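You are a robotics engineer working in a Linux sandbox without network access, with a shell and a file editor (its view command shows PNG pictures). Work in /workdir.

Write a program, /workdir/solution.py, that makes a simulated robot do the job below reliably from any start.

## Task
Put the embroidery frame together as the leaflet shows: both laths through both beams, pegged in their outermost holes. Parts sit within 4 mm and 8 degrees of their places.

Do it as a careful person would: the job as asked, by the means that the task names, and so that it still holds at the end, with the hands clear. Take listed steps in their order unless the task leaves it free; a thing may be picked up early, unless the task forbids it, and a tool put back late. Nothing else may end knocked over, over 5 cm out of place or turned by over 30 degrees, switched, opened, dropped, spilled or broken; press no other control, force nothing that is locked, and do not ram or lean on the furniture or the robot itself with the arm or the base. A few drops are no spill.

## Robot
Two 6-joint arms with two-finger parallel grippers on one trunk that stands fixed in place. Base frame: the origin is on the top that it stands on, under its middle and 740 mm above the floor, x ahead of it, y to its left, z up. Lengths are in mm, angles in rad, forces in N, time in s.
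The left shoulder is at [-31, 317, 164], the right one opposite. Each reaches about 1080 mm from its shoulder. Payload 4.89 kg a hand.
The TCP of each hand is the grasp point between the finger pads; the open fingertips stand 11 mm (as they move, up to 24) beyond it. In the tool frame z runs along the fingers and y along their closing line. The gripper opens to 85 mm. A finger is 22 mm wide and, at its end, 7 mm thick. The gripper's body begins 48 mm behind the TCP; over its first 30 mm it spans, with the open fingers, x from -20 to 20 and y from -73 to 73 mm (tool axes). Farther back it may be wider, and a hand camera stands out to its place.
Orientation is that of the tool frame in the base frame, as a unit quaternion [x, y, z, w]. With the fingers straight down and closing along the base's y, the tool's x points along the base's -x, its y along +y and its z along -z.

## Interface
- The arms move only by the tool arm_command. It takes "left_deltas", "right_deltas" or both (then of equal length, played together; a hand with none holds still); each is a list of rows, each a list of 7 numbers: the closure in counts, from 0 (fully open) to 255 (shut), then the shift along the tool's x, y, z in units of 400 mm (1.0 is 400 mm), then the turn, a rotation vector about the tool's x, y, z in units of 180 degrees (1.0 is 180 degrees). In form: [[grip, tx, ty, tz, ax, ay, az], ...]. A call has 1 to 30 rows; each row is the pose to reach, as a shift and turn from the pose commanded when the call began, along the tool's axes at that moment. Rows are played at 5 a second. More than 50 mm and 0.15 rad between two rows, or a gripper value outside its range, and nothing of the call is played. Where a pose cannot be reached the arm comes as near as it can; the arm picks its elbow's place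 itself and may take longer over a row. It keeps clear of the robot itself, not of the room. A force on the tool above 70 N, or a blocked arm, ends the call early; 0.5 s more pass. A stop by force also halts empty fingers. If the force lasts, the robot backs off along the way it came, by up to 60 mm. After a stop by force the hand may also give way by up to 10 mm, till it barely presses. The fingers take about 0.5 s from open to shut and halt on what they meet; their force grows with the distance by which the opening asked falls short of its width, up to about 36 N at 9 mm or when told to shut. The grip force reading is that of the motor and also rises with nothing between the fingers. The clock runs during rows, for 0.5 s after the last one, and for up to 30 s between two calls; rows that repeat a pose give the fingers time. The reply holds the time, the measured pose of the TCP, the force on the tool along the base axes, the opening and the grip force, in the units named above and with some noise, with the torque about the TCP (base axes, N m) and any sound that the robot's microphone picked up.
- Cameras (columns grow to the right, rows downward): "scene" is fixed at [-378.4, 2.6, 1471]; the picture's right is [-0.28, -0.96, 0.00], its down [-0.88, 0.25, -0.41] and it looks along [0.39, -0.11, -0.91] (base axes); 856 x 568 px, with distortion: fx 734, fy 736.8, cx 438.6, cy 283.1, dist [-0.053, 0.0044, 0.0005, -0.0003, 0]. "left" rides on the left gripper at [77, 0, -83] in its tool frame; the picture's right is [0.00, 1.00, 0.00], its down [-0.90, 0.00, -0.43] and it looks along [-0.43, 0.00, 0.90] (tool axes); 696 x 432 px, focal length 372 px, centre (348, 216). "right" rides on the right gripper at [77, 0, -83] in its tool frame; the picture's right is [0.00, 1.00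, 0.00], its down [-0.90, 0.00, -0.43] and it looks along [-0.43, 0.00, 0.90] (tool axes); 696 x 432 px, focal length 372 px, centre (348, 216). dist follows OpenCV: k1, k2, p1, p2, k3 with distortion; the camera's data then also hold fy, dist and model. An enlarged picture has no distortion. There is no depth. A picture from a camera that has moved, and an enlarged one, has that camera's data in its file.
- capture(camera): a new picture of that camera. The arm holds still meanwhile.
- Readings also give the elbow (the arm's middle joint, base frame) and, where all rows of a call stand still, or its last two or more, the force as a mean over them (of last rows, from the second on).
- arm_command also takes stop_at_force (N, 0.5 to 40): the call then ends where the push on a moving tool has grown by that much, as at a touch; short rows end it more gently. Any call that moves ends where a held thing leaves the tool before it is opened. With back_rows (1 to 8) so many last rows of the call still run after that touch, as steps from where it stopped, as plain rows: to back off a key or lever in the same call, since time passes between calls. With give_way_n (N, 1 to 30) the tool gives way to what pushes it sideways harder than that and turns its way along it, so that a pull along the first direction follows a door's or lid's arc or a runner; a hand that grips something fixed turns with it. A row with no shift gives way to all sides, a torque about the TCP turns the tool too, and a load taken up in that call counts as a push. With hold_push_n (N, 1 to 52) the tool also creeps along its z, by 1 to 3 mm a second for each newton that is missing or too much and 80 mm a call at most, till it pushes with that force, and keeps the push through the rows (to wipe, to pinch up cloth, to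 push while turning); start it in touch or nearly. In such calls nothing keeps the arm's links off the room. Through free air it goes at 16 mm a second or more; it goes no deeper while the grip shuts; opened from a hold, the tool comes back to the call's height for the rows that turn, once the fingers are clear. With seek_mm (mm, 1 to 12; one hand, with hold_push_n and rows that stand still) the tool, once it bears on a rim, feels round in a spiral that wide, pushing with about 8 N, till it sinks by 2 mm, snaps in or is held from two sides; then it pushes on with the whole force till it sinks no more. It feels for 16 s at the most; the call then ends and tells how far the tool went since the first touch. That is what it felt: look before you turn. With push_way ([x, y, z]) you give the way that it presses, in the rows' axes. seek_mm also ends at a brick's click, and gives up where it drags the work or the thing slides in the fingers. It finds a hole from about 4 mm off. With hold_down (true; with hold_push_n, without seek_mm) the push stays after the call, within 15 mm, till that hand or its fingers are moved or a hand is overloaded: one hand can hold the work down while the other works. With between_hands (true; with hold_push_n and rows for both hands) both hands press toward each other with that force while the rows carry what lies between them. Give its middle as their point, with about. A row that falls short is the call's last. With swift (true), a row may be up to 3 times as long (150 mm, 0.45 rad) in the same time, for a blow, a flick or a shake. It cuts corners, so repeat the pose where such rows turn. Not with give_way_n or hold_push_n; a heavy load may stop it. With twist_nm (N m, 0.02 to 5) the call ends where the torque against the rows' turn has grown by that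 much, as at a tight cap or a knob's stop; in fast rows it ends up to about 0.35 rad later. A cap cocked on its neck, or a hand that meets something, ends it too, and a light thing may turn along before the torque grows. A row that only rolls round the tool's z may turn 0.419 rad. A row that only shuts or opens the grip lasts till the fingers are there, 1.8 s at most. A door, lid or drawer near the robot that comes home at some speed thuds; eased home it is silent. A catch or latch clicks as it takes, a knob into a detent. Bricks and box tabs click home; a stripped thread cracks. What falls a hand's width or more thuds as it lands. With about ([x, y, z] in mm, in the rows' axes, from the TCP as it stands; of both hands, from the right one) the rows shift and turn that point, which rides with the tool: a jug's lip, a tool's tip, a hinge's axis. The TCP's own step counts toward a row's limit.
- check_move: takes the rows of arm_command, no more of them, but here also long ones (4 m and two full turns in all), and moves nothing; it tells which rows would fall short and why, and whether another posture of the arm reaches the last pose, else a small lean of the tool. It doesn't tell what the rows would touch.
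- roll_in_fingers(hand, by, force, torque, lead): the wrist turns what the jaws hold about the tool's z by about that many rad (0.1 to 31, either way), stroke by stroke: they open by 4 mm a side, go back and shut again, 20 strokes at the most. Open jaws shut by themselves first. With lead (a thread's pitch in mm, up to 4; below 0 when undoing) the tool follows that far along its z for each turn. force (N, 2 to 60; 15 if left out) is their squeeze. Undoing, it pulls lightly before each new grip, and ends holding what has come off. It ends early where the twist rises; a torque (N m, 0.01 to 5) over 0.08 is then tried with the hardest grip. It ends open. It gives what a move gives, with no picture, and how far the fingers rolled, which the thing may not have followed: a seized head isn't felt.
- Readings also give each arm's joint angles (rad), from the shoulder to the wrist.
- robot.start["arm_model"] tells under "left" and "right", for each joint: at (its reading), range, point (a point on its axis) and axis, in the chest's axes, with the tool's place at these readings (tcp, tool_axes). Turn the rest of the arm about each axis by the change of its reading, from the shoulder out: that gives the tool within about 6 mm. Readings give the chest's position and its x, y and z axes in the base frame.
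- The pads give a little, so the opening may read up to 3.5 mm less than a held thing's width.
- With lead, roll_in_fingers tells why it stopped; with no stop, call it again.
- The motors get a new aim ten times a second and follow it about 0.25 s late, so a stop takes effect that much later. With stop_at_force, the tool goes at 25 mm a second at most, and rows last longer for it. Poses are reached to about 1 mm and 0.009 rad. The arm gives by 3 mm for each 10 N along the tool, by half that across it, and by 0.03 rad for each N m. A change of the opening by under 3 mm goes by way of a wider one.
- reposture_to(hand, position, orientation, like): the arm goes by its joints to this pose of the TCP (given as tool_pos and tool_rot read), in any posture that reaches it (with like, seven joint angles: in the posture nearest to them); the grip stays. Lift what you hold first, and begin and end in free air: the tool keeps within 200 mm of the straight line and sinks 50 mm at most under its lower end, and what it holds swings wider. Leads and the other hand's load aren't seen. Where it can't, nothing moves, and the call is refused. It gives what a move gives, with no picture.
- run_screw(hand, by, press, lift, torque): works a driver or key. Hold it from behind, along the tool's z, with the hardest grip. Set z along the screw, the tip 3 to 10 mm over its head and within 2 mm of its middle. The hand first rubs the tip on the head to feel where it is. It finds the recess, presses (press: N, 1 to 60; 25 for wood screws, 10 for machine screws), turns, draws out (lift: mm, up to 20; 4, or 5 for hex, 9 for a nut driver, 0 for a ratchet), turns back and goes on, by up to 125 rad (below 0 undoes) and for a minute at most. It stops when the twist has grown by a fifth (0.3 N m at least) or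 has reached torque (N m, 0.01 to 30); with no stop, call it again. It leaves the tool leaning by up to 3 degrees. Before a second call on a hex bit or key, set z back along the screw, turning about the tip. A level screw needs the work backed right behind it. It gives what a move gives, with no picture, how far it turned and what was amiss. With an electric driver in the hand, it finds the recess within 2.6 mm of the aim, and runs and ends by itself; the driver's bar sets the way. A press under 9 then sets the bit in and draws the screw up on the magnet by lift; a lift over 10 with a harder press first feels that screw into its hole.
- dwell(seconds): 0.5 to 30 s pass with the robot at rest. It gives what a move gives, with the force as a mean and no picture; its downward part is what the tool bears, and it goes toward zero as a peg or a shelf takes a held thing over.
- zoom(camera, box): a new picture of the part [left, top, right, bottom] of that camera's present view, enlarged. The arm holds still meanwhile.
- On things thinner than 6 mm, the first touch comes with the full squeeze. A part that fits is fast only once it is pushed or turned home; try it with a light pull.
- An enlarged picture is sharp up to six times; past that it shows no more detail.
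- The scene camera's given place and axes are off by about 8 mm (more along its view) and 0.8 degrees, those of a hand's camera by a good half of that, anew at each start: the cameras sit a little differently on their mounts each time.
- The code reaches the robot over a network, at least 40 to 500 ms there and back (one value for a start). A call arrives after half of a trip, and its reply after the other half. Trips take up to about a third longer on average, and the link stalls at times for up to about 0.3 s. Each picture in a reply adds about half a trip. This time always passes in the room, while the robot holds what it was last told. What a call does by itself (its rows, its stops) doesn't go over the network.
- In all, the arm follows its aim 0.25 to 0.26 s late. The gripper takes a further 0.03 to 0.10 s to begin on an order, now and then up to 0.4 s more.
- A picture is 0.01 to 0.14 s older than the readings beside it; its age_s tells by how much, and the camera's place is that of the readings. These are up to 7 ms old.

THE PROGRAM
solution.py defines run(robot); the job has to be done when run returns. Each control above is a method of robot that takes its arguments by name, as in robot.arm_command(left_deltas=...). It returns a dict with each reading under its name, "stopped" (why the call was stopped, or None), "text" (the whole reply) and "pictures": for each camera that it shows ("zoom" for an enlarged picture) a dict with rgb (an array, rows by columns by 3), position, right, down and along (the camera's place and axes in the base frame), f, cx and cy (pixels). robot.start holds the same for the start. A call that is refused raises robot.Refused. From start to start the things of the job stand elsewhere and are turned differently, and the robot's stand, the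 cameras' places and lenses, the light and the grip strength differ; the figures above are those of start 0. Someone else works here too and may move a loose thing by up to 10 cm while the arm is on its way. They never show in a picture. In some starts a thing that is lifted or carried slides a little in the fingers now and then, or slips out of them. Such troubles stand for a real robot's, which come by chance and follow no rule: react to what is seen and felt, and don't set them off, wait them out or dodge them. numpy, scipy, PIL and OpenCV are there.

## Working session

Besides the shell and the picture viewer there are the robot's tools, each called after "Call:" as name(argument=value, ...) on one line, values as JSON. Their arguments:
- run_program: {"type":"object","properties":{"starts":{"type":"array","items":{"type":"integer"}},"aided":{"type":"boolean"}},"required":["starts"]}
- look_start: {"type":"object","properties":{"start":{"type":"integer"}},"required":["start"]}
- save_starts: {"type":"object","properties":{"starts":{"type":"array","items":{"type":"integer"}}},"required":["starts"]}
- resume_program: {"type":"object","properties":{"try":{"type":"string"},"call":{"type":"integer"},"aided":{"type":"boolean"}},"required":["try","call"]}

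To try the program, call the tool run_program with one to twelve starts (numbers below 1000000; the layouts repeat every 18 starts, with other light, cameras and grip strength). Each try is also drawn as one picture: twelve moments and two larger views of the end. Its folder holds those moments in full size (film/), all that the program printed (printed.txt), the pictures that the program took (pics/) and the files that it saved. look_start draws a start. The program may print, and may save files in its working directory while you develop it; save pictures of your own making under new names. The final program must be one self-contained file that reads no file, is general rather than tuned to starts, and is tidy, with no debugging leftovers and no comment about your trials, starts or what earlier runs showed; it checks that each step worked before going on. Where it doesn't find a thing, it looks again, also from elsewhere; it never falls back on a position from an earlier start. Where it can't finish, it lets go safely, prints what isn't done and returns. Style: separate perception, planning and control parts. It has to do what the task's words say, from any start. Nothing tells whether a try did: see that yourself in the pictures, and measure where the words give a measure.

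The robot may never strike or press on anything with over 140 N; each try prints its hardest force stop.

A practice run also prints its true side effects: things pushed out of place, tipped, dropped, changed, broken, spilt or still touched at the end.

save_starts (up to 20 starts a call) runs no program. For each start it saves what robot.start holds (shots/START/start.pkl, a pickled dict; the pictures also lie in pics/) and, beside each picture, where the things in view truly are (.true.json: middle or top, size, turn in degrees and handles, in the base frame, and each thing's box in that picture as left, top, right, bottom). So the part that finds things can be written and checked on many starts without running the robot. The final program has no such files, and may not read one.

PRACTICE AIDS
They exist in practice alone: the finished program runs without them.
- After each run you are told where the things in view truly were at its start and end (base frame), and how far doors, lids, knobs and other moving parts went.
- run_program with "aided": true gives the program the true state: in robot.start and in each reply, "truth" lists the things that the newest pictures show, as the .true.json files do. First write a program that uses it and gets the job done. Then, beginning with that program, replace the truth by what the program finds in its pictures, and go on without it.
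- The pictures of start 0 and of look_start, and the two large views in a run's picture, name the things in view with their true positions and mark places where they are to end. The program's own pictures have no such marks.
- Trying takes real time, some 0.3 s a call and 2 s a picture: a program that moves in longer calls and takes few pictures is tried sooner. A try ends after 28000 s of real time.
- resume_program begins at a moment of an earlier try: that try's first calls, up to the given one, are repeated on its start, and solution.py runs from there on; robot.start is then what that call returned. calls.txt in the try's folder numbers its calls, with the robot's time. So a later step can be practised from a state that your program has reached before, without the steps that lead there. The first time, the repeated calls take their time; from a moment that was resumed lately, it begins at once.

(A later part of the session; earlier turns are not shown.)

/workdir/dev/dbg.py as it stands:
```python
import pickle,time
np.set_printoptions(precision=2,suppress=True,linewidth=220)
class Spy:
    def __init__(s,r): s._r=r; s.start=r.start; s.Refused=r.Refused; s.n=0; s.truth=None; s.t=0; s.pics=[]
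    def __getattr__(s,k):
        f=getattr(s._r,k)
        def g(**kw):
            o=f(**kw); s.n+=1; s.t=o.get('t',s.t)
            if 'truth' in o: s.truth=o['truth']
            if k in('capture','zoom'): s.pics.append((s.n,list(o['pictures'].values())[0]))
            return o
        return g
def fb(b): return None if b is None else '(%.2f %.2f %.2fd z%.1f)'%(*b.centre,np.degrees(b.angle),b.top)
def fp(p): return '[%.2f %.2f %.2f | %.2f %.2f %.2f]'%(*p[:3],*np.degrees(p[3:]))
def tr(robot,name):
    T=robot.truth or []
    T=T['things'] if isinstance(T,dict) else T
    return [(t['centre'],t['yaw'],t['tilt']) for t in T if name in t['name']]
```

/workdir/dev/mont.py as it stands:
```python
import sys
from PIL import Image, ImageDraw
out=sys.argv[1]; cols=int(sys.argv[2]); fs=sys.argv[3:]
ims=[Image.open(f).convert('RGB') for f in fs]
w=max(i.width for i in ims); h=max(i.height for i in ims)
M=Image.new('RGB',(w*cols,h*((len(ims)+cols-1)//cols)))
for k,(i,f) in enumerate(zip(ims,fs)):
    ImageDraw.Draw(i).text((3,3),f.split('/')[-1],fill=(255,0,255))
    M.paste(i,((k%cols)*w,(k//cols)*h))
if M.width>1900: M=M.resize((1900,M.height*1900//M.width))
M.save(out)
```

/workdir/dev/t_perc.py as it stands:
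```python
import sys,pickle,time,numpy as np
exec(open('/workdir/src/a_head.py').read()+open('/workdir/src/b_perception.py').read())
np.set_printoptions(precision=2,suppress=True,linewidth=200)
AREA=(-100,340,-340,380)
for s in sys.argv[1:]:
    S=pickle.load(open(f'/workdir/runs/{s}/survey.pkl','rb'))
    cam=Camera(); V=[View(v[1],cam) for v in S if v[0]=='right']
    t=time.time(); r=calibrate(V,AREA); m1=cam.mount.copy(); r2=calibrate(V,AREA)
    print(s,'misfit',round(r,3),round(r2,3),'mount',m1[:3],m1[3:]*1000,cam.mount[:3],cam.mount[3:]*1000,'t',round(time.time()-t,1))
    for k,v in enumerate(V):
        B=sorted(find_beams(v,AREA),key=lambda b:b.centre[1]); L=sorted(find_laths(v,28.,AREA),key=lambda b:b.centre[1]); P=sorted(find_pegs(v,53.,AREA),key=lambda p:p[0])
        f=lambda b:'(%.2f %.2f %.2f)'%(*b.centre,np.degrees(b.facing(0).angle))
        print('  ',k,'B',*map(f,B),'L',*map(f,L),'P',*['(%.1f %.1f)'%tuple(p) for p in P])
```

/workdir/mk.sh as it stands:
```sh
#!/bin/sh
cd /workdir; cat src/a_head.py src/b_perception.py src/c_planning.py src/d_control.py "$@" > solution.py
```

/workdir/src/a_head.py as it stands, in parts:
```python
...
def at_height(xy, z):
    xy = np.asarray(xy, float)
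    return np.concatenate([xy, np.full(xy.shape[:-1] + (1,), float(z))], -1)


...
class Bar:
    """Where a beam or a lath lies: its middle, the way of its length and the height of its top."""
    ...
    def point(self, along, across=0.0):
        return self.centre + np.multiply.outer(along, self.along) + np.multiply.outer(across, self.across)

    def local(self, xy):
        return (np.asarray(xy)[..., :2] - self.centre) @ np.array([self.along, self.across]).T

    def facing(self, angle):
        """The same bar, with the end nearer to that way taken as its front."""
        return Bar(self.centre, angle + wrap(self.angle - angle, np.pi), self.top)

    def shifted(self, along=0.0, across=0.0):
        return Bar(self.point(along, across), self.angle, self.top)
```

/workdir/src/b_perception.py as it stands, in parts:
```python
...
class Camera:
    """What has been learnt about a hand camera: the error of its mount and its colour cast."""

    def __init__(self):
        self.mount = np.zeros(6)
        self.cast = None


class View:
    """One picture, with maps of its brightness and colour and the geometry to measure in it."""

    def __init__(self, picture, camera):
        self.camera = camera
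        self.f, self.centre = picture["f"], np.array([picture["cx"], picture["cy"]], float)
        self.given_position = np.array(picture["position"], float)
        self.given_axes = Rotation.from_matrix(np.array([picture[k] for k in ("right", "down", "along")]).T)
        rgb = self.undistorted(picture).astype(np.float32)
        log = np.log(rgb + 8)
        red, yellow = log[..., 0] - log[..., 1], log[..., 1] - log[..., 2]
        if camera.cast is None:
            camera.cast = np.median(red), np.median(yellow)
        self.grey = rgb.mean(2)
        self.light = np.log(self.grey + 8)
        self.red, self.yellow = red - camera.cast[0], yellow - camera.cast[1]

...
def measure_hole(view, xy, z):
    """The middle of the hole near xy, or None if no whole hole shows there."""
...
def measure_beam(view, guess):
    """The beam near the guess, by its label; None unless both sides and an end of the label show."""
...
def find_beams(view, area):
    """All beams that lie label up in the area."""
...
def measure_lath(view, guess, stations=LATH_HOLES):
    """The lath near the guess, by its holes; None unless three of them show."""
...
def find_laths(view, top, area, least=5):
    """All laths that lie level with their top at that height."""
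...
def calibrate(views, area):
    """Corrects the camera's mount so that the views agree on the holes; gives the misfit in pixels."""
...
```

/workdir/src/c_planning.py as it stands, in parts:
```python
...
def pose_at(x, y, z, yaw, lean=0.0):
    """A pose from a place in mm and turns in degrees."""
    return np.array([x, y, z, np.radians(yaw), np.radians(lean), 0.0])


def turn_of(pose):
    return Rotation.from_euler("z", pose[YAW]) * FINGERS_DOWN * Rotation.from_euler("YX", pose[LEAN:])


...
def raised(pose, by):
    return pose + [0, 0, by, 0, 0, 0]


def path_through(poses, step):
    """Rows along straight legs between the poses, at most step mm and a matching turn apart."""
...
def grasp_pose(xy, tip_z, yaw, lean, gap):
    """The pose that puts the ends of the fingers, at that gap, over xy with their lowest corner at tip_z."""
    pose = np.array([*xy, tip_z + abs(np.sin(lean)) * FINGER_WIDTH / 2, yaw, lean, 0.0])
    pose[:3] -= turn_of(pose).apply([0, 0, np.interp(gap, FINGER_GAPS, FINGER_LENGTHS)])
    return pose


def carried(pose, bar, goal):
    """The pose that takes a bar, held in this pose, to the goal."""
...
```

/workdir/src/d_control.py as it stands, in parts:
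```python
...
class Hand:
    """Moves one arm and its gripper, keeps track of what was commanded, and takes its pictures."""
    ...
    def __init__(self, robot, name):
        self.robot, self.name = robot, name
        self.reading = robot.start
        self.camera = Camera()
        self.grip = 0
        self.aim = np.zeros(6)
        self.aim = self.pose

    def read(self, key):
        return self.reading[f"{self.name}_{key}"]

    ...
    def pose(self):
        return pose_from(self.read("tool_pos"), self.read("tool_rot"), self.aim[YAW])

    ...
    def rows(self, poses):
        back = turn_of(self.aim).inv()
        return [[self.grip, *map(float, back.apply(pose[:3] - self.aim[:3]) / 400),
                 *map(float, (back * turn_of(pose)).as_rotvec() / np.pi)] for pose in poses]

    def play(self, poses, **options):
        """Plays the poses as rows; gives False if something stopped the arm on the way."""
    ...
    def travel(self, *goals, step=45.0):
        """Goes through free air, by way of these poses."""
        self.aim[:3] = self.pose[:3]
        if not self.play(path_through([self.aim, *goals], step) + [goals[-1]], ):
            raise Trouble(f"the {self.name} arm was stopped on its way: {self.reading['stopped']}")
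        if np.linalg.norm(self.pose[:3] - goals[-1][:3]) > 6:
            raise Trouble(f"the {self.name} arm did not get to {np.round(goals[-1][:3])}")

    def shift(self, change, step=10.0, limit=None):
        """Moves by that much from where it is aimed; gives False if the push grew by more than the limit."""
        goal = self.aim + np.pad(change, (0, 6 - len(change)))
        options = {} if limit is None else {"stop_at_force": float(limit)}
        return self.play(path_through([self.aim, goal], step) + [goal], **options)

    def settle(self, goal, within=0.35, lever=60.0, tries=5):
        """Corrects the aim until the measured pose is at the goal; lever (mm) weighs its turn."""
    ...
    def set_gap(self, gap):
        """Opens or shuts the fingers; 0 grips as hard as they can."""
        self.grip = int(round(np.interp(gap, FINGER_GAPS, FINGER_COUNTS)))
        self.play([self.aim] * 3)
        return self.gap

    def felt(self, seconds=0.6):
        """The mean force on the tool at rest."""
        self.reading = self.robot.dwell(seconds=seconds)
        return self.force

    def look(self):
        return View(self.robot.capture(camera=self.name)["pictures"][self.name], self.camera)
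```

```bash
cd /workdir; cat > dev/e1.py <<'E'
AREA=(-100,340,-340,380)
def chk(H,p):
    try: t=H.robot.check_move(**{H.name+'_deltas':H.rows([p])})['text']
    except H.robot.Refused as e: t='REFUSED '+str(e)
    return t
def survey(robot):
    L,R=Hand(robot,'left'),Hand(robot,'right')
    up=lambda h: np.array([*h.pose[:2],350,0,0,0])
    L.travel(up(L),pose_at(220,80,350,-90),pose_at(120,120,350,-90),pose_at(-60,140,350,-90),pose_at(-300,250,350,-90))
    R.travel(up(R),pose_at(400,-420,350,45),pose_at(280,-150,350,90))
    V=[]
    for p in (pose_at(150,-100,180,90,35),pose_at(200,100,330,180,10),pose_at(130,220,220,90,20),pose_at(130,120,130,-90,25),pose_at(150,200,230,0,25)):
        R.travel(p); V.append(R.look())
    print('cal',calibrate(V,AREA),R.camera.mount)
    return L,R,V
def offset(beam):
    for s in sorted(np.arange(-115,116,5.),key=abs):
        if np.linalg.norm(beam.point(s)-[60,420])>163: return s
def near(R,beam):
    v=R.look(); b=measure_beam(v,beam)
    if b is None:
        R.travel(raised(R.aim,70),pose_at(150,200,230,0,25)); B=find_beams(R.look(),AREA); b=min(B,key=lambda b:np.linalg.norm(b.centre-beam.centre)).facing(0); print('MOVED',fb(b)); return b,False
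    return b,True
def lay(R,beam,goal,robot,ref=None):
    beam=beam.facing(0)
    while True:
        s=offset(beam)
        g=grasp_pose(beam.point(s),8,beam.angle,0,32)
        R.travel(np.array([*R.pose[:2],max(R.pose[2],120),*R.aim[3:]]),raised(g,90)); R.set_gap(50)
        R.travel(raised(g,30))
        if abs(s)<20:
            beam,same=near(R,beam); print('hover',fb(beam))
            if not same: continue
        g=grasp_pose(beam.point(s),8,beam.angle,0,32)
        R.settle(raised(g,30),.7); print('desc',R.shift([0,0,-30],limit=6),fp(R.pose-g))
        print('gap',R.set_gap(0),R.force,fp(R.pose-g))
        if R.gap<25:
            R.set_gap(50); R.shift([0,0,40]); R.travel(raised(R.aim,70),pose_at(150,200,230,0,25)); B=find_beams(R.look(),AREA); beam=min(B,key=lambda b:np.linalg.norm(b.centre-beam.centre)).facing(0); continue
        if abs(s)<20: break
        to=Bar(np.array([100.,225]),0); R.travel(carried(R.pose,beam,to),step=20); R.set_gap(50); R.shift([0,0,40],step=20); beam=to
    beam=measure_beam(R.look(),beam); print('held',fb(beam)); p0=R.pose
    t=carried(p0,beam,goal)
    R.travel(raised(p0,5),raised(t,5),step=20); R.settle(raised(t,5)); R.shift([0,0,-5],limit=6); print('down',fp(R.pose-t),R.force)
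    for k in range(4):
        v=R.look(); b=measure_beam(v,goal)
        if ref is not None:
            a=measure_beam(v,ref); print('  ref',fb(a))
        print('  now',fb(b),fp(R.pose))
        e=abs(goal.local(b.centre))
        if e[0]<.35 and e[1]<1 and abs(b.angle-goal.angle)<.005: break
        R.shift(carried(R.pose,b,goal)-R.pose)
    print('open',R.set_gap(38)); v=R.look(); b=measure_beam(v,goal); print('released',fb(b))
    R.shift([0,0,60],step=20); v=R.look(); b=measure_beam(v,goal); print('left',fb(b),tr(robot,'beam'))
    return b
def pair(v,mid): return measure_beam(v,mid.shifted(0,-16)),measure_beam(v,mid.shifted(0,16))
def stage1(robot):
    L,R,V=survey(robot)
    B=sorted(find_beams(V[-1],AREA),key=lambda b:b.centre[1]); print(*map(fb,B))
    a=lay(R,B[0],Bar(np.array([90.,136]),0),robot)
    b=lay(R,B[1],a.shifted(0,48),robot,a)
    mid=a.shifted(0,24); g=grasp_pose(mid.centre,5,mid.angle,0,64)
    R.set_gap(85); R.travel(raised(g,25)); R.settle(raised(g,25)); print(R.shift([0,0,-25],limit=6)); print('squeeze',R.set_gap(0),R.force)
    print(*map(fb,pair(R.look(),mid)))
    R.set_gap(85); R.shift([0,0,100],step=25); v=R.look(); print(*map(fb,pair(v,mid)),tr(robot,'beam'))
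    R.travel(pose_at(180,-60,180,0,20))
    L.travel(pose_at(-60,140,350,-90),pose_at(100,150,350,-90),pose_at(70,160,200,0)) 
    g=grasp_pose(mid.point(-20),4,mid.angle,0,64)
    L.travel(raised(g,30)); L.settle(raised(g,30)); print(L.shift([0,0,-30],limit=6)); print('hold',L.set_gap(0),L.force,fp(L.pose-g))
    R.travel(pose_at(200,40,130,-90,35)); v=R.look(); print(*map(fb,pair(v,mid)))
    return L,R,mid
E
cat > dev/e1r.py <<'E'
def run(robot):
    robot=Spy(robot); L,R,mid=stage1(robot)
    pickle.dump((R.camera.mount,R.camera.cast,R.aim,L.aim,mid.centre,mid.angle,robot.n),open('state.pkl','wb')); print('calls',robot.n,robot.t)
E
./mk.sh dev/dbg.py dev/e1.py dev/e1r.py
```

```text
(no output)
```

Call:
run_program(starts=[1,7], aided=true)

```text
start 1: the program ran to its end; ended at 136 s after 91 calls; force stops 1, the hardest at 70 N; side effects: frame beam a is still touched; frame beam b is still touched; picture: runs/011_start1/film.png
truly, at the start (base frame, mm): frame beam middle [82.0, 149.0, 13.0], turned -111.0 degrees; frame beam middle [127.0, 298.0, 13.0], turned -89.0 degrees; frame lath middle [108.0, -160.0, 24.0], turned -90.0 degrees; frame lath middle [108.0, -212.0, 24.0], turned -90.0 degrees; brass peg middle [33.0, -270.0, 32.0], turned 90.0 degrees; brass peg middle [83.0, -270.0, 32.0], turned 90.0 degrees; brass peg middle [133.0, -270.0, 32.0], turned 90.0 degrees; brass peg middle [183.0, -270.0, 32.0], turned 90.0 degrees; frame leaflet middle [410.0, 156.0, 133.0], turned -98.0 degrees; yellow t-shirt middle [322.0, -444.0, 9.0], its own corners (two of the hem, then the upper outer ends) [[388.0, -323.0, 2.0], [381.0, -324.0, 16.0], [459.0, -425.0, 9.0], [468.0, -435.0, 10.0]], the middle of its top edge [226.0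, -347.0, 23.0], 32% lying open
truly, at the end (base frame, mm): frame beam middle [91.0, 150.0, 14.0], turned -83.0 degrees; frame beam middle [90.0, 182.0, 13.0], turned -83.0 degrees; frame lath middle [108.0, -160.0, 24.0], turned -90.0 degrees; frame lath middle [108.0, -212.0, 24.0], turned -90.0 degrees; brass peg middle [33.0, -270.0, 32.0], turned 90.0 degrees; brass peg middle [83.0, -270.0, 32.0], turned 90.0 degrees; brass peg middle [133.0, -270.0, 32.0], turned 90.0 degrees; frame leaflet middle [410.0, 156.0, 133.0], turned -98.0 degrees; lath board middle [108.0, -215.0, 17.0], turned -90.0 degrees; disc middle [168.0, 180.0, -325.0], turned 90.0 degrees; disc middle [168.0, 240.0, -325.0], turned 90.0 degrees; black thumb nut middle [228.0, 240.0, -320.0], turned 90.0 degrees; brass pressure washer middle [168.0, 300.0, -323.0], turned 90.0 degrees; green service block middle [198.0, 40.0, -294.0], turned -90.0 degrees; peg board middle [198.0, 240.0, -332.0], turned -90.0 degrees; cone spring middle [228.0, 300.0, -319.0], turned 90.0 degrees
cal 0.08147203714973605 [ 3.42 -1.09  1.4  -0.    0.01  0.01]
(83.34 149.14 159.01d z26.0) (128.11 298.53 -178.80d z26.0)
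hover (83.00 148.85 -20.96d z26.0)
desc True [-1.40 0.05 -0.36 | 0.10 -0.18 -0.27]
gap 31.9 [0.1 0.5 1. ] [-1.50 -0.05 -0.26 | 0.10 -0.18 -0.27]
held (83.02 148.44 -20.94d z26.0)
down [0.05 -0.99 0.00 | -0.30 -0.27 -0.31] [-0.4 -0.7  0.9]
  now (90.34 134.70 -0.14d z26.0) [88.50 134.80 31.00 | -0.23 -0.46 -0.57]
  now (89.74 136.71 -0.13d z26.0) [88.20 136.80 31.10 | -0.23 -0.46 -0.46]
open 37.9
released (89.74 136.79 -0.15d z26.0)
left (89.76 136.81 -0.15d z26.0) [([89.0, 137.0, 13.0], -90.0, 0), ([127.0, 298.0, 13.0], -89.0, 0)]
desc True [0.50 1.03 2.24 | 0.18 -0.46 -0.11]
gap 32.0 [ 0.  -0.7  0. ] [0.60 0.93 2.34 | 0.18 -0.46 -0.11]
hover (99.23 224.91 0.39d z26.0)
desc True [0.47 0.09 -1.46 | -0.04 0.11 -0.00]
gap 31.9 [0.  0.7 0.3] [0.57 0.19 -1.16 | -0.04 -0.23 0.34]
held (99.22 224.95 0.40d z26.0)
down [-0.47 1.05 -0.20 | -0.02 -0.00 -0.00] [1.6 0.9 2.6]
  ref (89.77 136.63 -0.25d z26.0)
  now (89.49 185.85 -0.07d z26.0) [90.00 186.00 29.90 | -0.23 -0.23 0.34]
  ref (89.78 136.63 -0.20d z26.0)
  now (89.92 184.67 -0.06d z26.0) [90.60 184.60 30.10 | -0.23 -0.23 0.23]
open 37.5
released (89.91 184.56 -0.08d z26.0)
left (90.00 184.44 -0.09d z26.0) [([89.0, 132.0, 13.0], -91.0, 0), ([89.0, 185.0, 13.0], -90.0, 0)]
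False
squeeze 0.1 [ 0.4 -0.4  1.5]
None None
(90.64 155.64 5.60d z26.0) None [([90.0, 155.0, 13.0], -84.0, 0), ([88.0, 190.0, 13.0], -85.0, 0)]
False
hold 58.0 [-3.6 -5.9 27.7] [-0.52 -1.56 22.83 | 0.61 -0.00 -0.80]
None (90.07 182.96 7.24d z26.0)
calls 91 136.1

start 7: the program ran to its end; ended at 115 s after 72 calls; force stops 0; side effects: frame beam a is still touched; frame beam b is still touched; picture: runs/011_start7/film.png
truly, at the start (base frame, mm): frame beam middle [124.0, 145.0, 13.0], turned -95.0 degrees; frame beam middle [92.0, 297.0, 13.0], turned -87.0 degrees; frame lath middle [132.0, -162.0, 24.0], turned -91.0 degrees; frame lath middle [131.0, -214.0, 24.0], turned -91.0 degrees; brass peg middle [56.0, -271.0, 32.0], turned 89.0 degrees; brass peg middle [106.0, -272.0, 32.0], turned 89.0 degrees; brass peg middle [156.0, -272.0, 32.0], turned 89.0 degrees; brass peg middle [206.0, -273.0, 32.0], turned 89.0 degrees; frame leaflet middle [389.0, -23.0, 133.0], turned -90.0 degrees; lath board middle [131.0, -217.0, 17.0], turned -91.0 degrees
truly, at the end (base frame, mm): frame beam middle [95.0, 140.0, 13.0], turned -75.0 degrees; frame beam middle [90.0, 173.0, 13.0], turned -75.0 degrees; frame lath middle [132.0, -162.0, 24.0], turned -91.0 degrees; frame lath middle [131.0, -214.0, 24.0], turned -91.0 degrees; brass peg middle [56.0, -271.0, 32.0], turned 89.0 degrees; frame leaflet middle [389.0, -23.0, 133.0], turned -90.0 degrees; lath board middle [131.0, -217.0, 17.0], turned -91.0 degrees; pink scarf middle [345.0, 508.0, 18.0], its own corners [[384.0, 483.0, 1.0], [445.0, 590.0, 1.0], [250.0, 601.0, 1.0], [215.0, 441.0, 1.0]], 37% lying open
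cal 0.056778811920789124 [-3.81 -1.37 -4.34 -0.   -0.01  0.01]
(124.47 146.05 175.49d z26.0) (92.22 297.92 -176.65d z26.0)
hover (125.12 146.46 -4.53d z26.0)
desc True [0.58 0.14 -0.36 | -0.05 -0.24 0.22]
gap 32.1 [ 0.3 -1.1  0.7] [0.58 -0.06 -0.16 | -0.05 -0.35 0.22]
held (125.11 147.09 -4.53d z26.0)
down [0.05 0.84 -0.10 | -0.17 0.01 0.01] [ 0.3  0.3 -1. ]
  now (90.24 137.28 -0.15d z26.0) [90.70 136.20 31.00 | -0.23 -0.34 0.23]
  now (89.83 135.84 -0.17d z26.0) [90.30 134.70 31.00 | -0.23 -0.34 0.23]
open 37.0
released (89.96 135.82 -0.07d z26.0)
left (89.72 135.59 -0.08d z26.0) [([89.0, 135.0, 13.0], -90.0, 0), ([92.0, 297.0, 13.0], -87.0, 0)]
desc True [-0.58 -0.18 0.14 | -0.03 0.11 -0.12]
gap 32.0 [0.5 0.1 0.5] [-0.68 -0.18 0.24 | -0.03 0.11 -0.00]
hover (99.96 225.01 -0.03d z26.0)
desc True [-0.06 0.29 0.54 | -0.20 0.00 0.00]
gap 32.0 [-0.7 -0.4 -0.8] [0.04 0.19 0.64 | -0.20 0.00 0.00]
held (100.23 226.04 -0.06d z26.0)
down [-0.45 0.14 -0.10 | 0.02 0.00 0.00] [-0.1  0.  -2. ]
  ref (89.78 135.93 0.01d z26.0)
  now (89.51 184.17 -0.05d z26.0) [89.10 182.90 31.80 | -0.23 0.00 0.00]
open 37.2
released (89.50 184.15 -0.09d z26.0)
left (89.38 183.73 -0.08d z26.0) [([89.0, 130.0, 13.0], -91.0, 0), ([89.0, 183.0, 13.0], -90.0, 0)]
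False
squeeze 0.0 [-0.7 -8.8 31.6]
None None
None None [([89.0, 156.0, 13.0], -81.0, 0), ([87.0, 194.0, 13.0], -81.0, 0)]
False
hold 0.2 [ 2.7 -1.5 35.8] [2.65 -3.02 27.83 | 0.43 -0.11 0.92]
None None
calls 72 114.4
```

```bash
cd /workdir; ls runs/011_start7/pics/*right.png | tail -8; python3 dev/mont.py dev/m1.png 2 $(ls runs/011_start7/pics/*right.png | tail -6 | head -4)
```

```text
runs/011_start7/pics/053_right.png
runs/011_start7/pics/059_right.png
runs/011_start7/pics/062_right.png
runs/011_start7/pics/065_right.png
runs/011_start7/pics/067_right.png
runs/011_start7/pics/074_right.png
runs/011_start7/pics/078_right.png
runs/011_start7/pics/089_right.png
```

View /workdir/dev/m1.png

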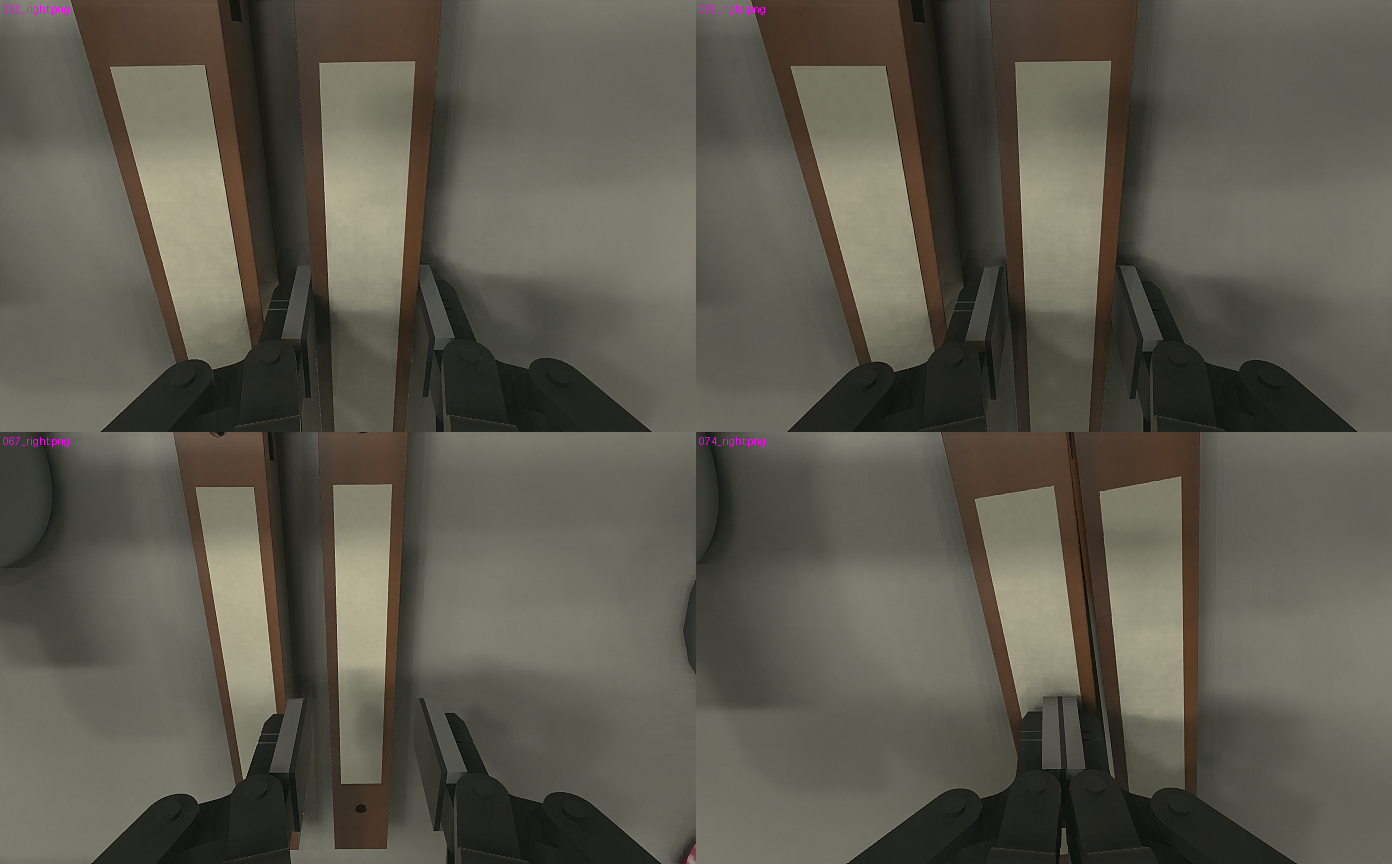

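```bash
cd /workdir; cat > dev/e1r.py <<'E'
def run(robot):
    robot=Spy(robot); L,R,V=survey(robot)
    B=sorted(find_beams(V[-1],AREA),key=lambda b:b.centre[1]); print(*map(fb,B))
    a=lay(R,B[0],Bar(np.array([130.,160]),0),robot)
    b=lay(R,B[1],a.shifted(0,65),robot,a)
    for d in (20,16,13,10,7,5):
        g=grasp_pose(b.centre,26-d,b.angle,0,32); R.travel(raised(g,25)); R.settle(raised(g,25)); R.shift([0,0,-25],limit=6); R.settle(g); R.set_gap(0)
        gap=a.local(b.centre)[1]-32
        R.shift([0,-(gap-5),0],step=5); v=R.look(); b=measure_beam(v,b.shifted(0,-(gap-5)))
        for k in (37,41,45,49,53):
            a2=measure_beam(v,b.shifted(0,-k))
            if a2: break
        a=a2; print(d,'gap',a.local(b.centre)-[0,32],fb(a),fb(b),R.gap,fp(R.pose))
        R.shift([0,10,0],step=5); b=b.shifted(0,10); R.set_gap(38); R.shift([0,0,25])
E
./mk.sh dev/dbg.py dev/e1.py dev/e1r.py
```

```text
(no output)
```

Call:
run_program(starts=[7], aided=true)

```text
start 7: the program ran to its end; ended at 192 s after 142 calls; force stops 0; side effects: none; picture: runs/012_start7/film.png
truly, at the start (base frame, mm): frame beam middle [124.0, 145.0, 13.0], turned -95.0 degrees; frame beam middle [92.0, 297.0, 13.0], turned -87.0 degrees; frame lath middle [132.0, -162.0, 24.0], turned -91.0 degrees; frame lath middle [131.0, -214.0, 24.0], turned -91.0 degrees; brass peg middle [56.0, -271.0, 32.0], turned 89.0 degrees; brass peg middle [106.0, -272.0, 32.0], turned 89.0 degrees; brass peg middle [156.0, -272.0, 32.0], turned 89.0 degrees; brass peg middle [206.0, -273.0, 32.0], turned 89.0 degrees; frame leaflet middle [389.0, -23.0, 133.0], turned -90.0 degrees; lath board middle [131.0, -217.0, 17.0], turned -91.0 degrees
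truly, at the end (base frame, mm): frame beam middle [129.0, 125.0, 13.0], turned -90.0 degrees; frame beam middle [129.0, 174.0, 13.0], turned -90.0 degrees; frame lath middle [132.0, -162.0, 24.0], turned -91.0 degrees; frame lath middle [131.0, -214.0, 24.0], turned -91.0 degrees; frame leaflet middle [389.0, -23.0, 133.0], turned -90.0 degrees; pink scarf middle [345.0, 508.0, 18.0], its own corners [[384.0, 483.0, 1.0], [445.0, 590.0, 1.0], [250.0, 601.0, 1.0], [215.0, 441.0, 1.0]], 37% lying open; lath board middle [131.0, -217.0, 17.0], turned -91.0 degrees
cal 0.03400222325068982 [-3.88 -1.86 -4.36 -0.   -0.01  0.01]
(124.57 146.06 175.48d z26.0) (92.43 297.94 -176.63d z26.0)
hover (124.75 146.36 -4.54d z26.0)
desc True [0.45 1.34 -0.36 | 0.29 -0.33 -0.36]
gap 31.8 [ 0.4 -0.1  0.7] [0.45 1.14 -0.16 | 0.30 -0.34 -0.24]
held (124.65 148.40 -4.36d z26.0)
down [0.38 -0.24 0.00 | -0.00 -0.12 0.01] [ 0.4 -0.1  0.5]
  now (130.58 160.06 -0.01d z26.0) [131.00 158.90 31.10 | 0.11 -0.46 -0.23]
  now (129.56 159.60 0.07d z26.0) [130.00 158.40 31.00 | 0.23 -0.46 -0.23]
  now (129.51 159.65 0.10d z26.0) [130.00 158.40 31.00 | 0.23 -0.46 -0.23]
  now (130.82 160.14 0.10d z26.0) [131.00 158.90 31.10 | 0.23 -0.46 -0.34]
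open 37.3
released (129.28 160.41 0.06d z26.0)
left (129.24 160.47 0.05d z26.0) [([129.0, 159.0, 13.0], -90.0, 0), ([92.0, 297.0, 13.0], -87.0, 0)]
desc True [0.32 0.56 -0.06 | -0.16 0.11 -0.23]
gap 32.1 [ 0.4  0.  -1.3] [0.32 0.46 0.24 | -0.05 0.00 0.00]
hover (99.86 225.21 0.31d z26.0)
desc True [0.34 -0.51 0.84 | -0.20 -0.23 0.23]
gap 31.9 [-0.1 -0.1  0.8] [0.34 -0.51 0.94 | -0.20 -0.23 0.23]
held (99.85 225.64 0.24d z26.0)
down [-0.22 0.57 4.50 | 0.19 -0.00 -0.11] [ 0.1 -0.3  0.2]
  ref (129.37 160.09 0.05d z26.0)
  now (129.14 225.77 0.14d z26.0) [129.30 225.10 36.70 | 0.11 -0.23 0.11]
open 37.4
released (129.07 225.72 0.13d z26.0)
left (128.96 225.55 0.11d z26.0) [([129.0, 159.0, 13.0], -90.0, 0), ([129.0, 225.0, 13.0], -90.0, 0)]
20 gap [-0.37 13.52] (129.61 152.92 0.33d z26.0) (128.99 198.44 0.11d z26.0) 32.2 [129.30 197.30 29.00 | 0.11 -0.00 -0.23]
16 gap [-0.02 13.44] (129.66 145.70 0.15d z26.0) (129.53 191.14 0.13d z26.0) 32.2 [129.00 190.20 33.20 | 0.11 -0.11 -0.11]
13 gap [-0.33 13.19] (129.60 138.47 -0.28d z26.0) (129.50 183.66 0.52d z26.0) 32.2 [129.80 182.40 36.20 | 0.57 -0.12 -0.23]
10 gap [-0.92 13.04] (129.64 131.47 -0.87d z26.0) (129.41 176.53 0.40d z26.0) 32.1 [130.20 175.60 38.90 | 0.34 -0.23 0.00]
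7 gap [ 0.33 11.58] (129.23 126.74 -0.21d z26.0) (129.72 170.31 0.32d z26.0) 32.2 [129.30 169.30 42.90 | 0.34 -0.34 -0.11]
5 gap [1.01 6.91] (129.24 126.15 -0.08d z26.0) (130.31 165.06 0.28d z26.0) 31.9 [129.80 164.30 44.10 | 0.34 0.34 0.11]
```

```bash
cd /workdir; python3 - <<'E'
import pickle,numpy as np
from scipy.spatial.transform import Rotation as Rot
np.set_printoptions(precision=2,suppress=True,linewidth=200)
for s in (1,7):
    S=pickle.load(open(f'runs/008_start{s}/survey.pkl','rb'))
    for h,p,tp,q,_ in S:
        R=Rot.from_quat(q); C=Rot.from_matrix(np.array([p[k] for k in('right','down','along')]).T)
        print(s,R.inv().apply(np.array(p['position'])-tp),(R.inv()*C).as_rotvec()*1000,p['age_s'])
E
python3 dev/t_perc.py 008_start4 008_start11 008_start12 | grep -v "^   [0156]"
```

```text
1 [ 77.39  -0.24 -83.06] [-346.58 -348.6  1543.66] 0.031
1 [ 76.47  -0.61 -82.85] [-350.53 -349.62 1542.66] 0.046
1 [ 76.21  -0.7  -82.87] [-349.33 -350.85 1542.08] 0.037
1 [ 75.98   0.23 -83.14] [-349.73 -348.98 1541.97] 0.032
1 [ 77.07   0.79 -82.68] [-348.34 -349.19 1542.37] 0.038
1 [ 75.99   0.41 -83.07] [-350.54 -349.55 1543.04] 0.02
1 [ 76.7   -0.63 -82.83] [-350.39 -349.24 1543.48] 0.037
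7 [ 77.19  -0.54 -82.73] [-350.14 -349.89 1543.7 ] 0.049
7 [ 76.27  -0.01 -83.19] [-348.02 -348.92 1542.14] 0.029
7 [ 75.72  -0.49 -83.2 ] [-349.73 -347.64 1543.37] 0.046
7 [ 76.63   0.74 -83.  ] [-349.14 -349.78 1540.69] 0.036
7 [ 77.65   0.37 -82.56] [-350.03 -349.76 1543.03] 0.05
7 [ 76.5    0.88 -83.08] [-347.07 -349.14 1542.3 ] 0.042
7 [ 76.27  -0.23 -83.27] [-347.85 -348.52 1541.58] 0.034
008_start4 misfit 0.065 0.065 mount [2.14 0.96 1.25] [-3.89  1.61 -4.45] [2.14 0.96 1.25] [-3.89  1.62 -4.45] t 2.6
   2 B L (105.68 -213.81 -0.17) (105.83 -161.81 -0.18) P (80.5 -271.9) (130.5 -271.7) (180.5 -271.7)
   3 B (101.07 154.20 0.62) (127.25 296.16 -1.55) L P
   4 B (100.90 154.09 0.65) L P
008_start11 misfit 0.077 0.075 mount [ 3.19 -0.23  4.18] [ 0.43 -4.47  1.68] [ 3.18 -0.22  4.16] [ 0.48 -4.47  1.63] t 2.4
   2 B L (108.95 -212.47 0.05) (108.86 -160.46 0.06) P (84.0 -270.5) (134.0 -270.3) (184.0 -270.1)
   3 B (94.02 119.05 9.33) (89.98 282.93 23.01) L P
   4 B (93.99 119.12 9.38) L P
008_start12 misfit 0.08 0.073 mount [-2.33  1.41 -9.75] [-2.1  -0.35 -0.37] [-2.27  1.29 -9.85] [-2.71 -0.65 -0.9 ] t 2.7
   2 B L (108.42 -209.79 -0.45) (108.82 -157.81 -0.43) P (33.4 -266.8) (83.1 -267.4) (133.0 -267.7) (182.9 -268.0)
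   3 B (82.64 143.56 -17.10) (91.15 285.53 18.53) L P
   4 B (82.52 143.16 -17.09) L P
```

```bash
cd /workdir; python3 - <<'E'
import re
s=open('src/b_perception.py').read()
s=s.replace('''    def __init__(self, picture, camera):
        self.camera = camera''','''    def __init__(self, picture, camera, tool_position):
        self.camera = camera''')
s=s.replace('''        self.given_position = np.array(picture["position"], float)
        self.given_axes = Rotation.from_matrix(np.array([picture[k] for k in ("right", "down", "along")]).T)
''','''        self.given_axes = Rotation.from_matrix(np.array([picture[k] for k in ("right", "down", "along")]).T)
        self.given_position = np.array(tool_position, float) + self.given_axes.apply(camera.from_tool)
''')
s=s.replace('''    def __init__(self):
        self.mount = np.zeros(6)
''','''    def __init__(self, picture, tool_position):
        axes = np.array([picture[k] for k in ("right", "down", "along")])
        self.from_tool = axes @ (np.array(picture["position"]) - tool_position)
        self.mount = np.zeros(6)
''')
open('src/b_perception.py','w').write(s)
s=open('src/d_control.py').read()
s=s.replace('self.camera = Camera()','self.camera = None')
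s=s.replace('''        return View(self.robot.capture(camera=self.name)["pictures"][self.name], self.camera)
''','''        picture = self.robot.capture(camera=self.name)["pictures"][self.name]
        self.camera = self.camera or Camera(picture, self.pose[:3])
        return View(picture, self.camera, self.pose[:3])
''')
open('src/d_control.py','w').write(s)
s=open('dev/t_perc.py').read()
s=s.replace("cam=Camera(); V=[View(v[1],cam) for","cam=Camera(S[0][1],S[0][2]); V=[View(v[1],cam,v[2]) for")
open('dev/t_perc.py','w').write(s)
E
python3 dev/t_perc.py 008_start1 008_start7 008_start17 008_start4 008_start11 008_start12 | grep -v "^   [0156]"
```

```text
008_start1 misfit 0.058 0.088 mount [ 4.09 -0.    1.46] [-1.08  4.69  8.6 ] [ 4.08 -0.13  1.48] [-1.32  4.76  8.88] t 2.7
   2 B L (108.21 -212.08 0.05) (108.18 -160.08 0.01) P (83.3 -270.1) (133.2 -269.9) (183.3 -269.7)
   3 B (82.47 148.85 -20.99) (127.25 298.43 1.21) L P
   4 B (82.25 148.65 -21.00) L P
008_start7 misfit 0.083 0.102 mount [-3.88 -2.13 -4.55] [-5.59 -5.72  6.47] [-3.88 -2.12 -4.35] [-5.53 -5.51  6.63] t 2.6
   2 B L (131.34 -214.25 -0.72) (132.03 -162.30 -0.73) P (55.8 -271.1) (105.7 -271.7) (155.6 -272.1) (205.4 -272.7)
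   3 B (124.15 145.16 -4.52) (91.91 297.07 3.40) L P
   4 B (123.96 145.58 -4.51) L P
008_start17 misfit 0.062 0.065 mount [  1.85   3.13 -11.12] [12.43 -3.09 -7.7 ] [  1.85   3.13 -11.12] [12.41 -3.08 -7.75] t 2.3
   2 B L (108.44 -211.87 0.11) (108.34 -159.87 0.10) P (33.8 -269.6) (83.6 -269.8) (133.5 -269.6) (183.5 -269.4)
   3 B (129.72 140.91 -22.52) (82.14 290.61 10.22) L P
   4 B (129.75 141.16 -22.50) L P
008_start4 misfit 0.065 0.064 mount [1.25 0.86 0.78] [-3.86  1.68 -4.37] [1.25 0.86 0.78] [-3.86  1.68 -4.37] t 2.2
   2 B L (105.66 -213.34 -0.17) (105.81 -161.31 -0.19) P (80.4 -271.5) (130.5 -271.3) (180.5 -271.3)
   3 B (101.33 154.97 0.62) (127.52 296.96 -1.55) L P
   4 B (101.07 155.10 0.65) L P
008_start11 misfit 0.057 0.056 mount [2.19 0.65 4.61] [ 1.1  -3.57  1.44] [2.2  0.66 4.62] [ 1.11 -3.61  1.47] t 2.3
   2 B L (108.41 -211.97 0.07) (108.32 -160.01 0.07) P (83.5 -270.0) (133.5 -269.7) (183.4 -269.5)
   3 B (93.59 119.77 9.35) (89.51 283.54 23.01) L P
   4 B (93.18 119.93 9.37) L P
008_start12 misfit 0.047 0.072 mount [ -2.17   0.47 -10.06] [-2.38  0.13 -0.06] [ -2.14   0.42 -10.37] [-2.73 -0.29 -0.62] t 2.5
   2 B L (109.15 -210.39 -0.46) (109.57 -158.28 -0.45) P (33.9 -267.6) (83.7 -268.2) (133.8 -268.4) (183.8 -268.8)
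   3 B (83.63 143.17 -17.11) (92.18 285.39 18.52) L P
   4 B (83.53 143.00 -17.10) L P
```

```bash
cd /workdir; python3 - <<'E'
s=open('dev/e1.py').read()
s=s[:s.index('def lay(')]+'''def lay(R,beam,goal,robot):
    beam=beam.facing(0)
    while True:
        s=offset(beam)
        g=grasp_pose(beam.point(s),8,beam.angle,0,32)
        R.travel(np.array([*R.pose[:2],max(R.pose[2],100),*R.aim[3:]]),raised(g,70)); R.set_gap(50)
        R.travel(raised(g,30))
        if abs(s)<20:
            beam,same=near(R,beam); print('hover',fb(beam))
            if not same: continue
        g=grasp_pose(beam.point(s),8,beam.angle,0,32)
        R.shift(raised(g,30)-R.pose); print('desc',R.shift([0,0,-30],limit=6),fp(R.pose-g))
        print('gap',R.set_gap(0),R.force,fp(R.pose-g))
        if R.gap<25:
            R.set_gap(50); R.shift([0,0,40]); R.travel(raised(R.aim,70),pose_at(150,200,230,0,25)); B=find_beams(R.look(),AREA); beam=min(B,key=lambda b:np.linalg.norm(b.centre-beam.centre)).facing(0); continue
        if abs(s)<20: break
        to=Bar(np.array([100.,225]),0); R.travel(carried(R.pose,beam,to),step=20); R.set_gap(50); R.shift([0,0,40],step=20); beam=to
    t=carried(R.pose,beam,goal); R.travel(t,step=20)
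    R.set_gap(40); R.shift([0,0,50],step=20); v=R.look(); b=measure_beam(v,goal); print('left',fb(b),tr(robot,'beam'))
    return b
def pair(v,mid): return measure_beam(v,mid.shifted(0,-16)),measure_beam(v,mid.shifted(0,16))
def middle(a,b): return Bar((a.centre+b.centre)/2,(a.angle+b.angle)/2)
def stage1(robot):
    L,R,V=survey(robot)
    B=sorted(find_beams(V[-1],AREA),key=lambda b:b.centre[1]); print(*map(fb,B))
    a=lay(R,B[0],Bar(np.array([95.,148]),0),robot)
    b=lay(R,B[1],a.shifted(0,58),robot)
    g=grasp_pose(b.point(0,16+11+6),5,b.angle+np.pi/2,0,85); R.set_gap(85); R.travel(raised(g,50),raised(g,28)); R.shift([0,0,-28],limit=6)
    print('side',R.shift(-a.across*(6+a.local(b.centre)[1]-32+4),limit=8),R.force); R.shift(a.across*5); R.shift([0,0,45],step=20)
    mid=a.shifted(0,12); a,b=pair(R.look(),mid); print(fb(a),fb(b),a.local(b.centre)); mid=middle(a,b)
    g=grasp_pose(mid.point(130+11+6),5,mid.angle,0,25); R.set_gap(25); R.travel(raised(g,50),raised(g,28)); R.settle(raised(g,28),.6); R.shift([0,0,-28],limit=6)
    print('end',R.shift(-mid.along*10,limit=8),R.force); R.shift(mid.along*5); R.shift([0,0,45],step=20); R.travel(pose_at(170,160,120,0,10))
    a,b=pair(R.look(),mid.shifted(-4)); print(fb(a),fb(b),a.local(b.centre)); mid=middle(a,b)
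    R.travel(pose_at(200,100,200,0,10),pose_at(180,-120,180,0,20))
    L.travel(pose_at(-60,140,350,-90),pose_at(100,150,350,-90),pose_at(70,160,200,0)) 
    g=grasp_pose(mid.point(-20),4,mid.angle,0,64)
    L.travel(raised(g,30)); L.settle(raised(g,30)); print(L.shift([0,0,-30],limit=6)); print('hold',L.set_gap(0),L.force,fp(L.pose-g))
    R.travel(pose_at(200,40,130,-90,35)); v=R.look(); a,b=pair(v,mid); print(fb(a),fb(b))
    return L,R,mid
'''
open('dev/e1.py','w').write(s)
E
cat > dev/e1r.py <<'E'
def to_tool(pose,P): return turn_of(pose).inv().apply(P-pose[:3])
def to_base(pose,P): return pose[:3]+turn_of(pose).apply(P)
def run(robot):
    robot=Spy(robot); L,R,mid=stage1(robot)
    v=R.look(); holes=[measure_hole(v,mid.point(95,k),26) for k in(-16,16)]; print('holes',holes,[mid.local(h) for h in holes])
    R.travel(pose_at(180,-120,180,0,20),pose_at(130,-200,130,0,25)); R.set_gap(32)
    lath=min(find_laths(R.look(),28.,AREA),key=lambda b:b.centre[1]).facing(0); print('lath',fb(lath))
    g=grasp_pose(lath.point(-25+6),14.5,lath.angle,np.radians(20),20)
    R.travel(raised(g,25)); lath=measure_lath(R.look(),lath); print(fb(lath)); R.settle(raised(g,25)); R.shift([0,0,-25],limit=5); R.settle(g); print('gap',R.set_gap(0),R.force,fp(R.pose-g))
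    v=R.look(); lath=measure_lath(v,lath); print('held',fb(lath),lath.local(R.pose)); p0=R.pose
    tip=to_tool(p0,at_height(lath.point(-125),24)); tail=to_tool(p0,at_height(lath.point(125),24)); print('tip',tip)
    line=Bar(np.mean(holes,0),mid.angle-np.pi/2,17)   # lath's -x end leads
    start=line.shifted(32+125+4)
    t=carried(p0,lath,start); print('target',fp(t))
    R.travel(raised(p0,35),step=15); R.travel(np.array([170,-110,p0[2]+35,*p0[3:]])+[0,0,0,-.5,0,0],raised(t,46),step=25); R.travel(raised(t,5),step=15); R.settle(raised(t,5)); R.shift([0,0,-5],limit=4)
    pickle.dump((R.camera,R.aim,L.aim,R.grip,L.grip,tip,tail,line,t,robot.n),open('/tmp/state.pkl','wb')) if 0 else None
    way=-line.along
    def rep(tag): 
        P=to_base(R.pose,tip); Q=to_base(R.pose,tail); l=line.local(P)
        print(tag,'in %.2f lat %.2f z %.2f pitch %.4f yaw %.4f'%(-l[0]-32,l[1],P[2],(P[2]-Q[2])/250,(l[1]-line.local(Q)[1])/250),'F',R.force,'L',L.robot and np.array(R.reading['left_contact_force']))
    for dz in (0,.4,.8,1.2,1.6,-.4,-.8,-1.2,-1.6):
        R.settle(raised(t,dz),.3,lever=100); rep('dz %.1f'%dz)
        ok=R.shift(way*9,step=3,limit=3); rep('   %s'%ok); R.shift(-way*(-line.local(to_base(R.pose,tip))[0]-32+4),step=3)
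    R.look()
    R.settle(t,.3,lever=100)
    for k in range(12):
        ok=R.shift(way*7,step=3.5,limit=5); rep('   %s'%ok)
        if not ok: break
    R.look(); print(tr(robot,'lath'),tr(robot,'beam'),robot.n)
E
./mk.sh dev/dbg.py dev/e1.py dev/e1r.py
```

```text
(no output)
```

Call:
run_program(starts=[4], aided=true)

```text
start 4: the program crashed; ended at 17 s after 5 calls; force stops 0; side effects: none; picture: runs/013_start4/film.png
truly, at the start (base frame, mm): frame beam middle [101.0, 155.0, 13.0], turned -89.0 degrees; frame lath middle [106.0, -161.0, 24.0], turned -90.0 degrees; frame lath middle [106.0, -213.0, 24.0], turned -90.0 degrees; brass peg middle [30.0, -271.0, 32.0], turned 90.0 degrees; brass peg middle [80.0, -271.0, 32.0], turned 90.0 degrees; brass peg middle [130.0, -271.0, 32.0], turned 90.0 degrees; brass peg middle [180.0, -271.0, 32.0], turned 90.0 degrees; frame leaflet middle [443.0, 65.0, 133.0], turned -72.0 degrees; yellow t-shirt middle [322.0, -444.0, 9.0], its own corners (two of the hem, then the upper outer ends) [[388.0, -323.0, 2.0], [381.0, -324.0, 16.0], [459.0, -425.0, 9.0], [468.0, -435.0, 10.0]], the middle of its top edge [226.0, -347.0, 23.0], 32% lying open
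truly, at the end (base frame, mm): frame beam middle [101.0, 155.0, 13.0], turned -89.0 degrees; frame beam middle [127.0, 297.0, 13.0], turned -92.0 degrees; frame lath middle [106.0, -161.0, 24.0], turned -90.0 degrees; frame lath middle [106.0, -213.0, 24.0], turned -90.0 degrees; brass peg middle [30.0, -271.0, 32.0], turned 90.0 degrees; brass peg middle [80.0, -271.0, 32.0], turned 90.0 degrees; brass peg middle [130.0, -271.0, 32.0], turned 90.0 degrees; brass peg middle [180.0, -271.0, 32.0], turned 90.0 degrees; frame leaflet middle [443.0, 65.0, 133.0], turned -72.0 degrees
Traceback (most recent call last):
  File "solution.py", line 631, in run
    robot=Spy(robot); L,R,mid=stage1(robot)
                              ~~~~~~^^^^^^^
  File "solution.py", line 612, in stage1
    L,R,V=survey(robot)
          ~~~~~~^^^^^^^
  File "solution.py", line 578, in survey
    R.travel(p); V.append(R.look())
    ~~~~~~~~^^^
  File "solution.py", line 513, in travel
    raise Trouble(f"the {self.name} arm did not get to {np.round(goals[-1][:3])}")
<run_path>.Trouble: the right arm did not get to [200. 100. 330.]
```

```bash
cd /workdir; cat > dev/e2.py <<'E'
def run(robot):
    robot=Spy(robot)
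    L,R=Hand(robot,'left'),Hand(robot,'right')
    up=lambda h: np.array([*h.pose[:2],350,0,0,0])
    print(fp(L.aim),fp(R.aim))
    def go(H,*g):
        H.play(path_through([H.aim,*g],45)+[g[-1]]); s=fp(H.pose-g[-1])
        H.felt(.5); s+=fp(H.pose-g[-1]); H.felt(1.5); print(s,fp(H.pose-g[-1]))
    go(L,up(L),pose_at(220,80,350,-90),pose_at(120,120,350,-90),pose_at(-60,140,350,-90),pose_at(-300,250,350,-90))
    go(R,up(R),pose_at(400,-420,350,45),pose_at(280,-150,350,90))
    for p in (pose_at(150,-100,180,90,35),pose_at(200,100,330,180,10),pose_at(130,220,220,90,20),pose_at(130,120,130,-90,25),pose_at(150,200,230,0,25),pose_at(150,-100,180,90,35)):
        go(R,p)
E
./mk.sh dev/dbg.py dev/e2.py
```

```text
(no output)
```

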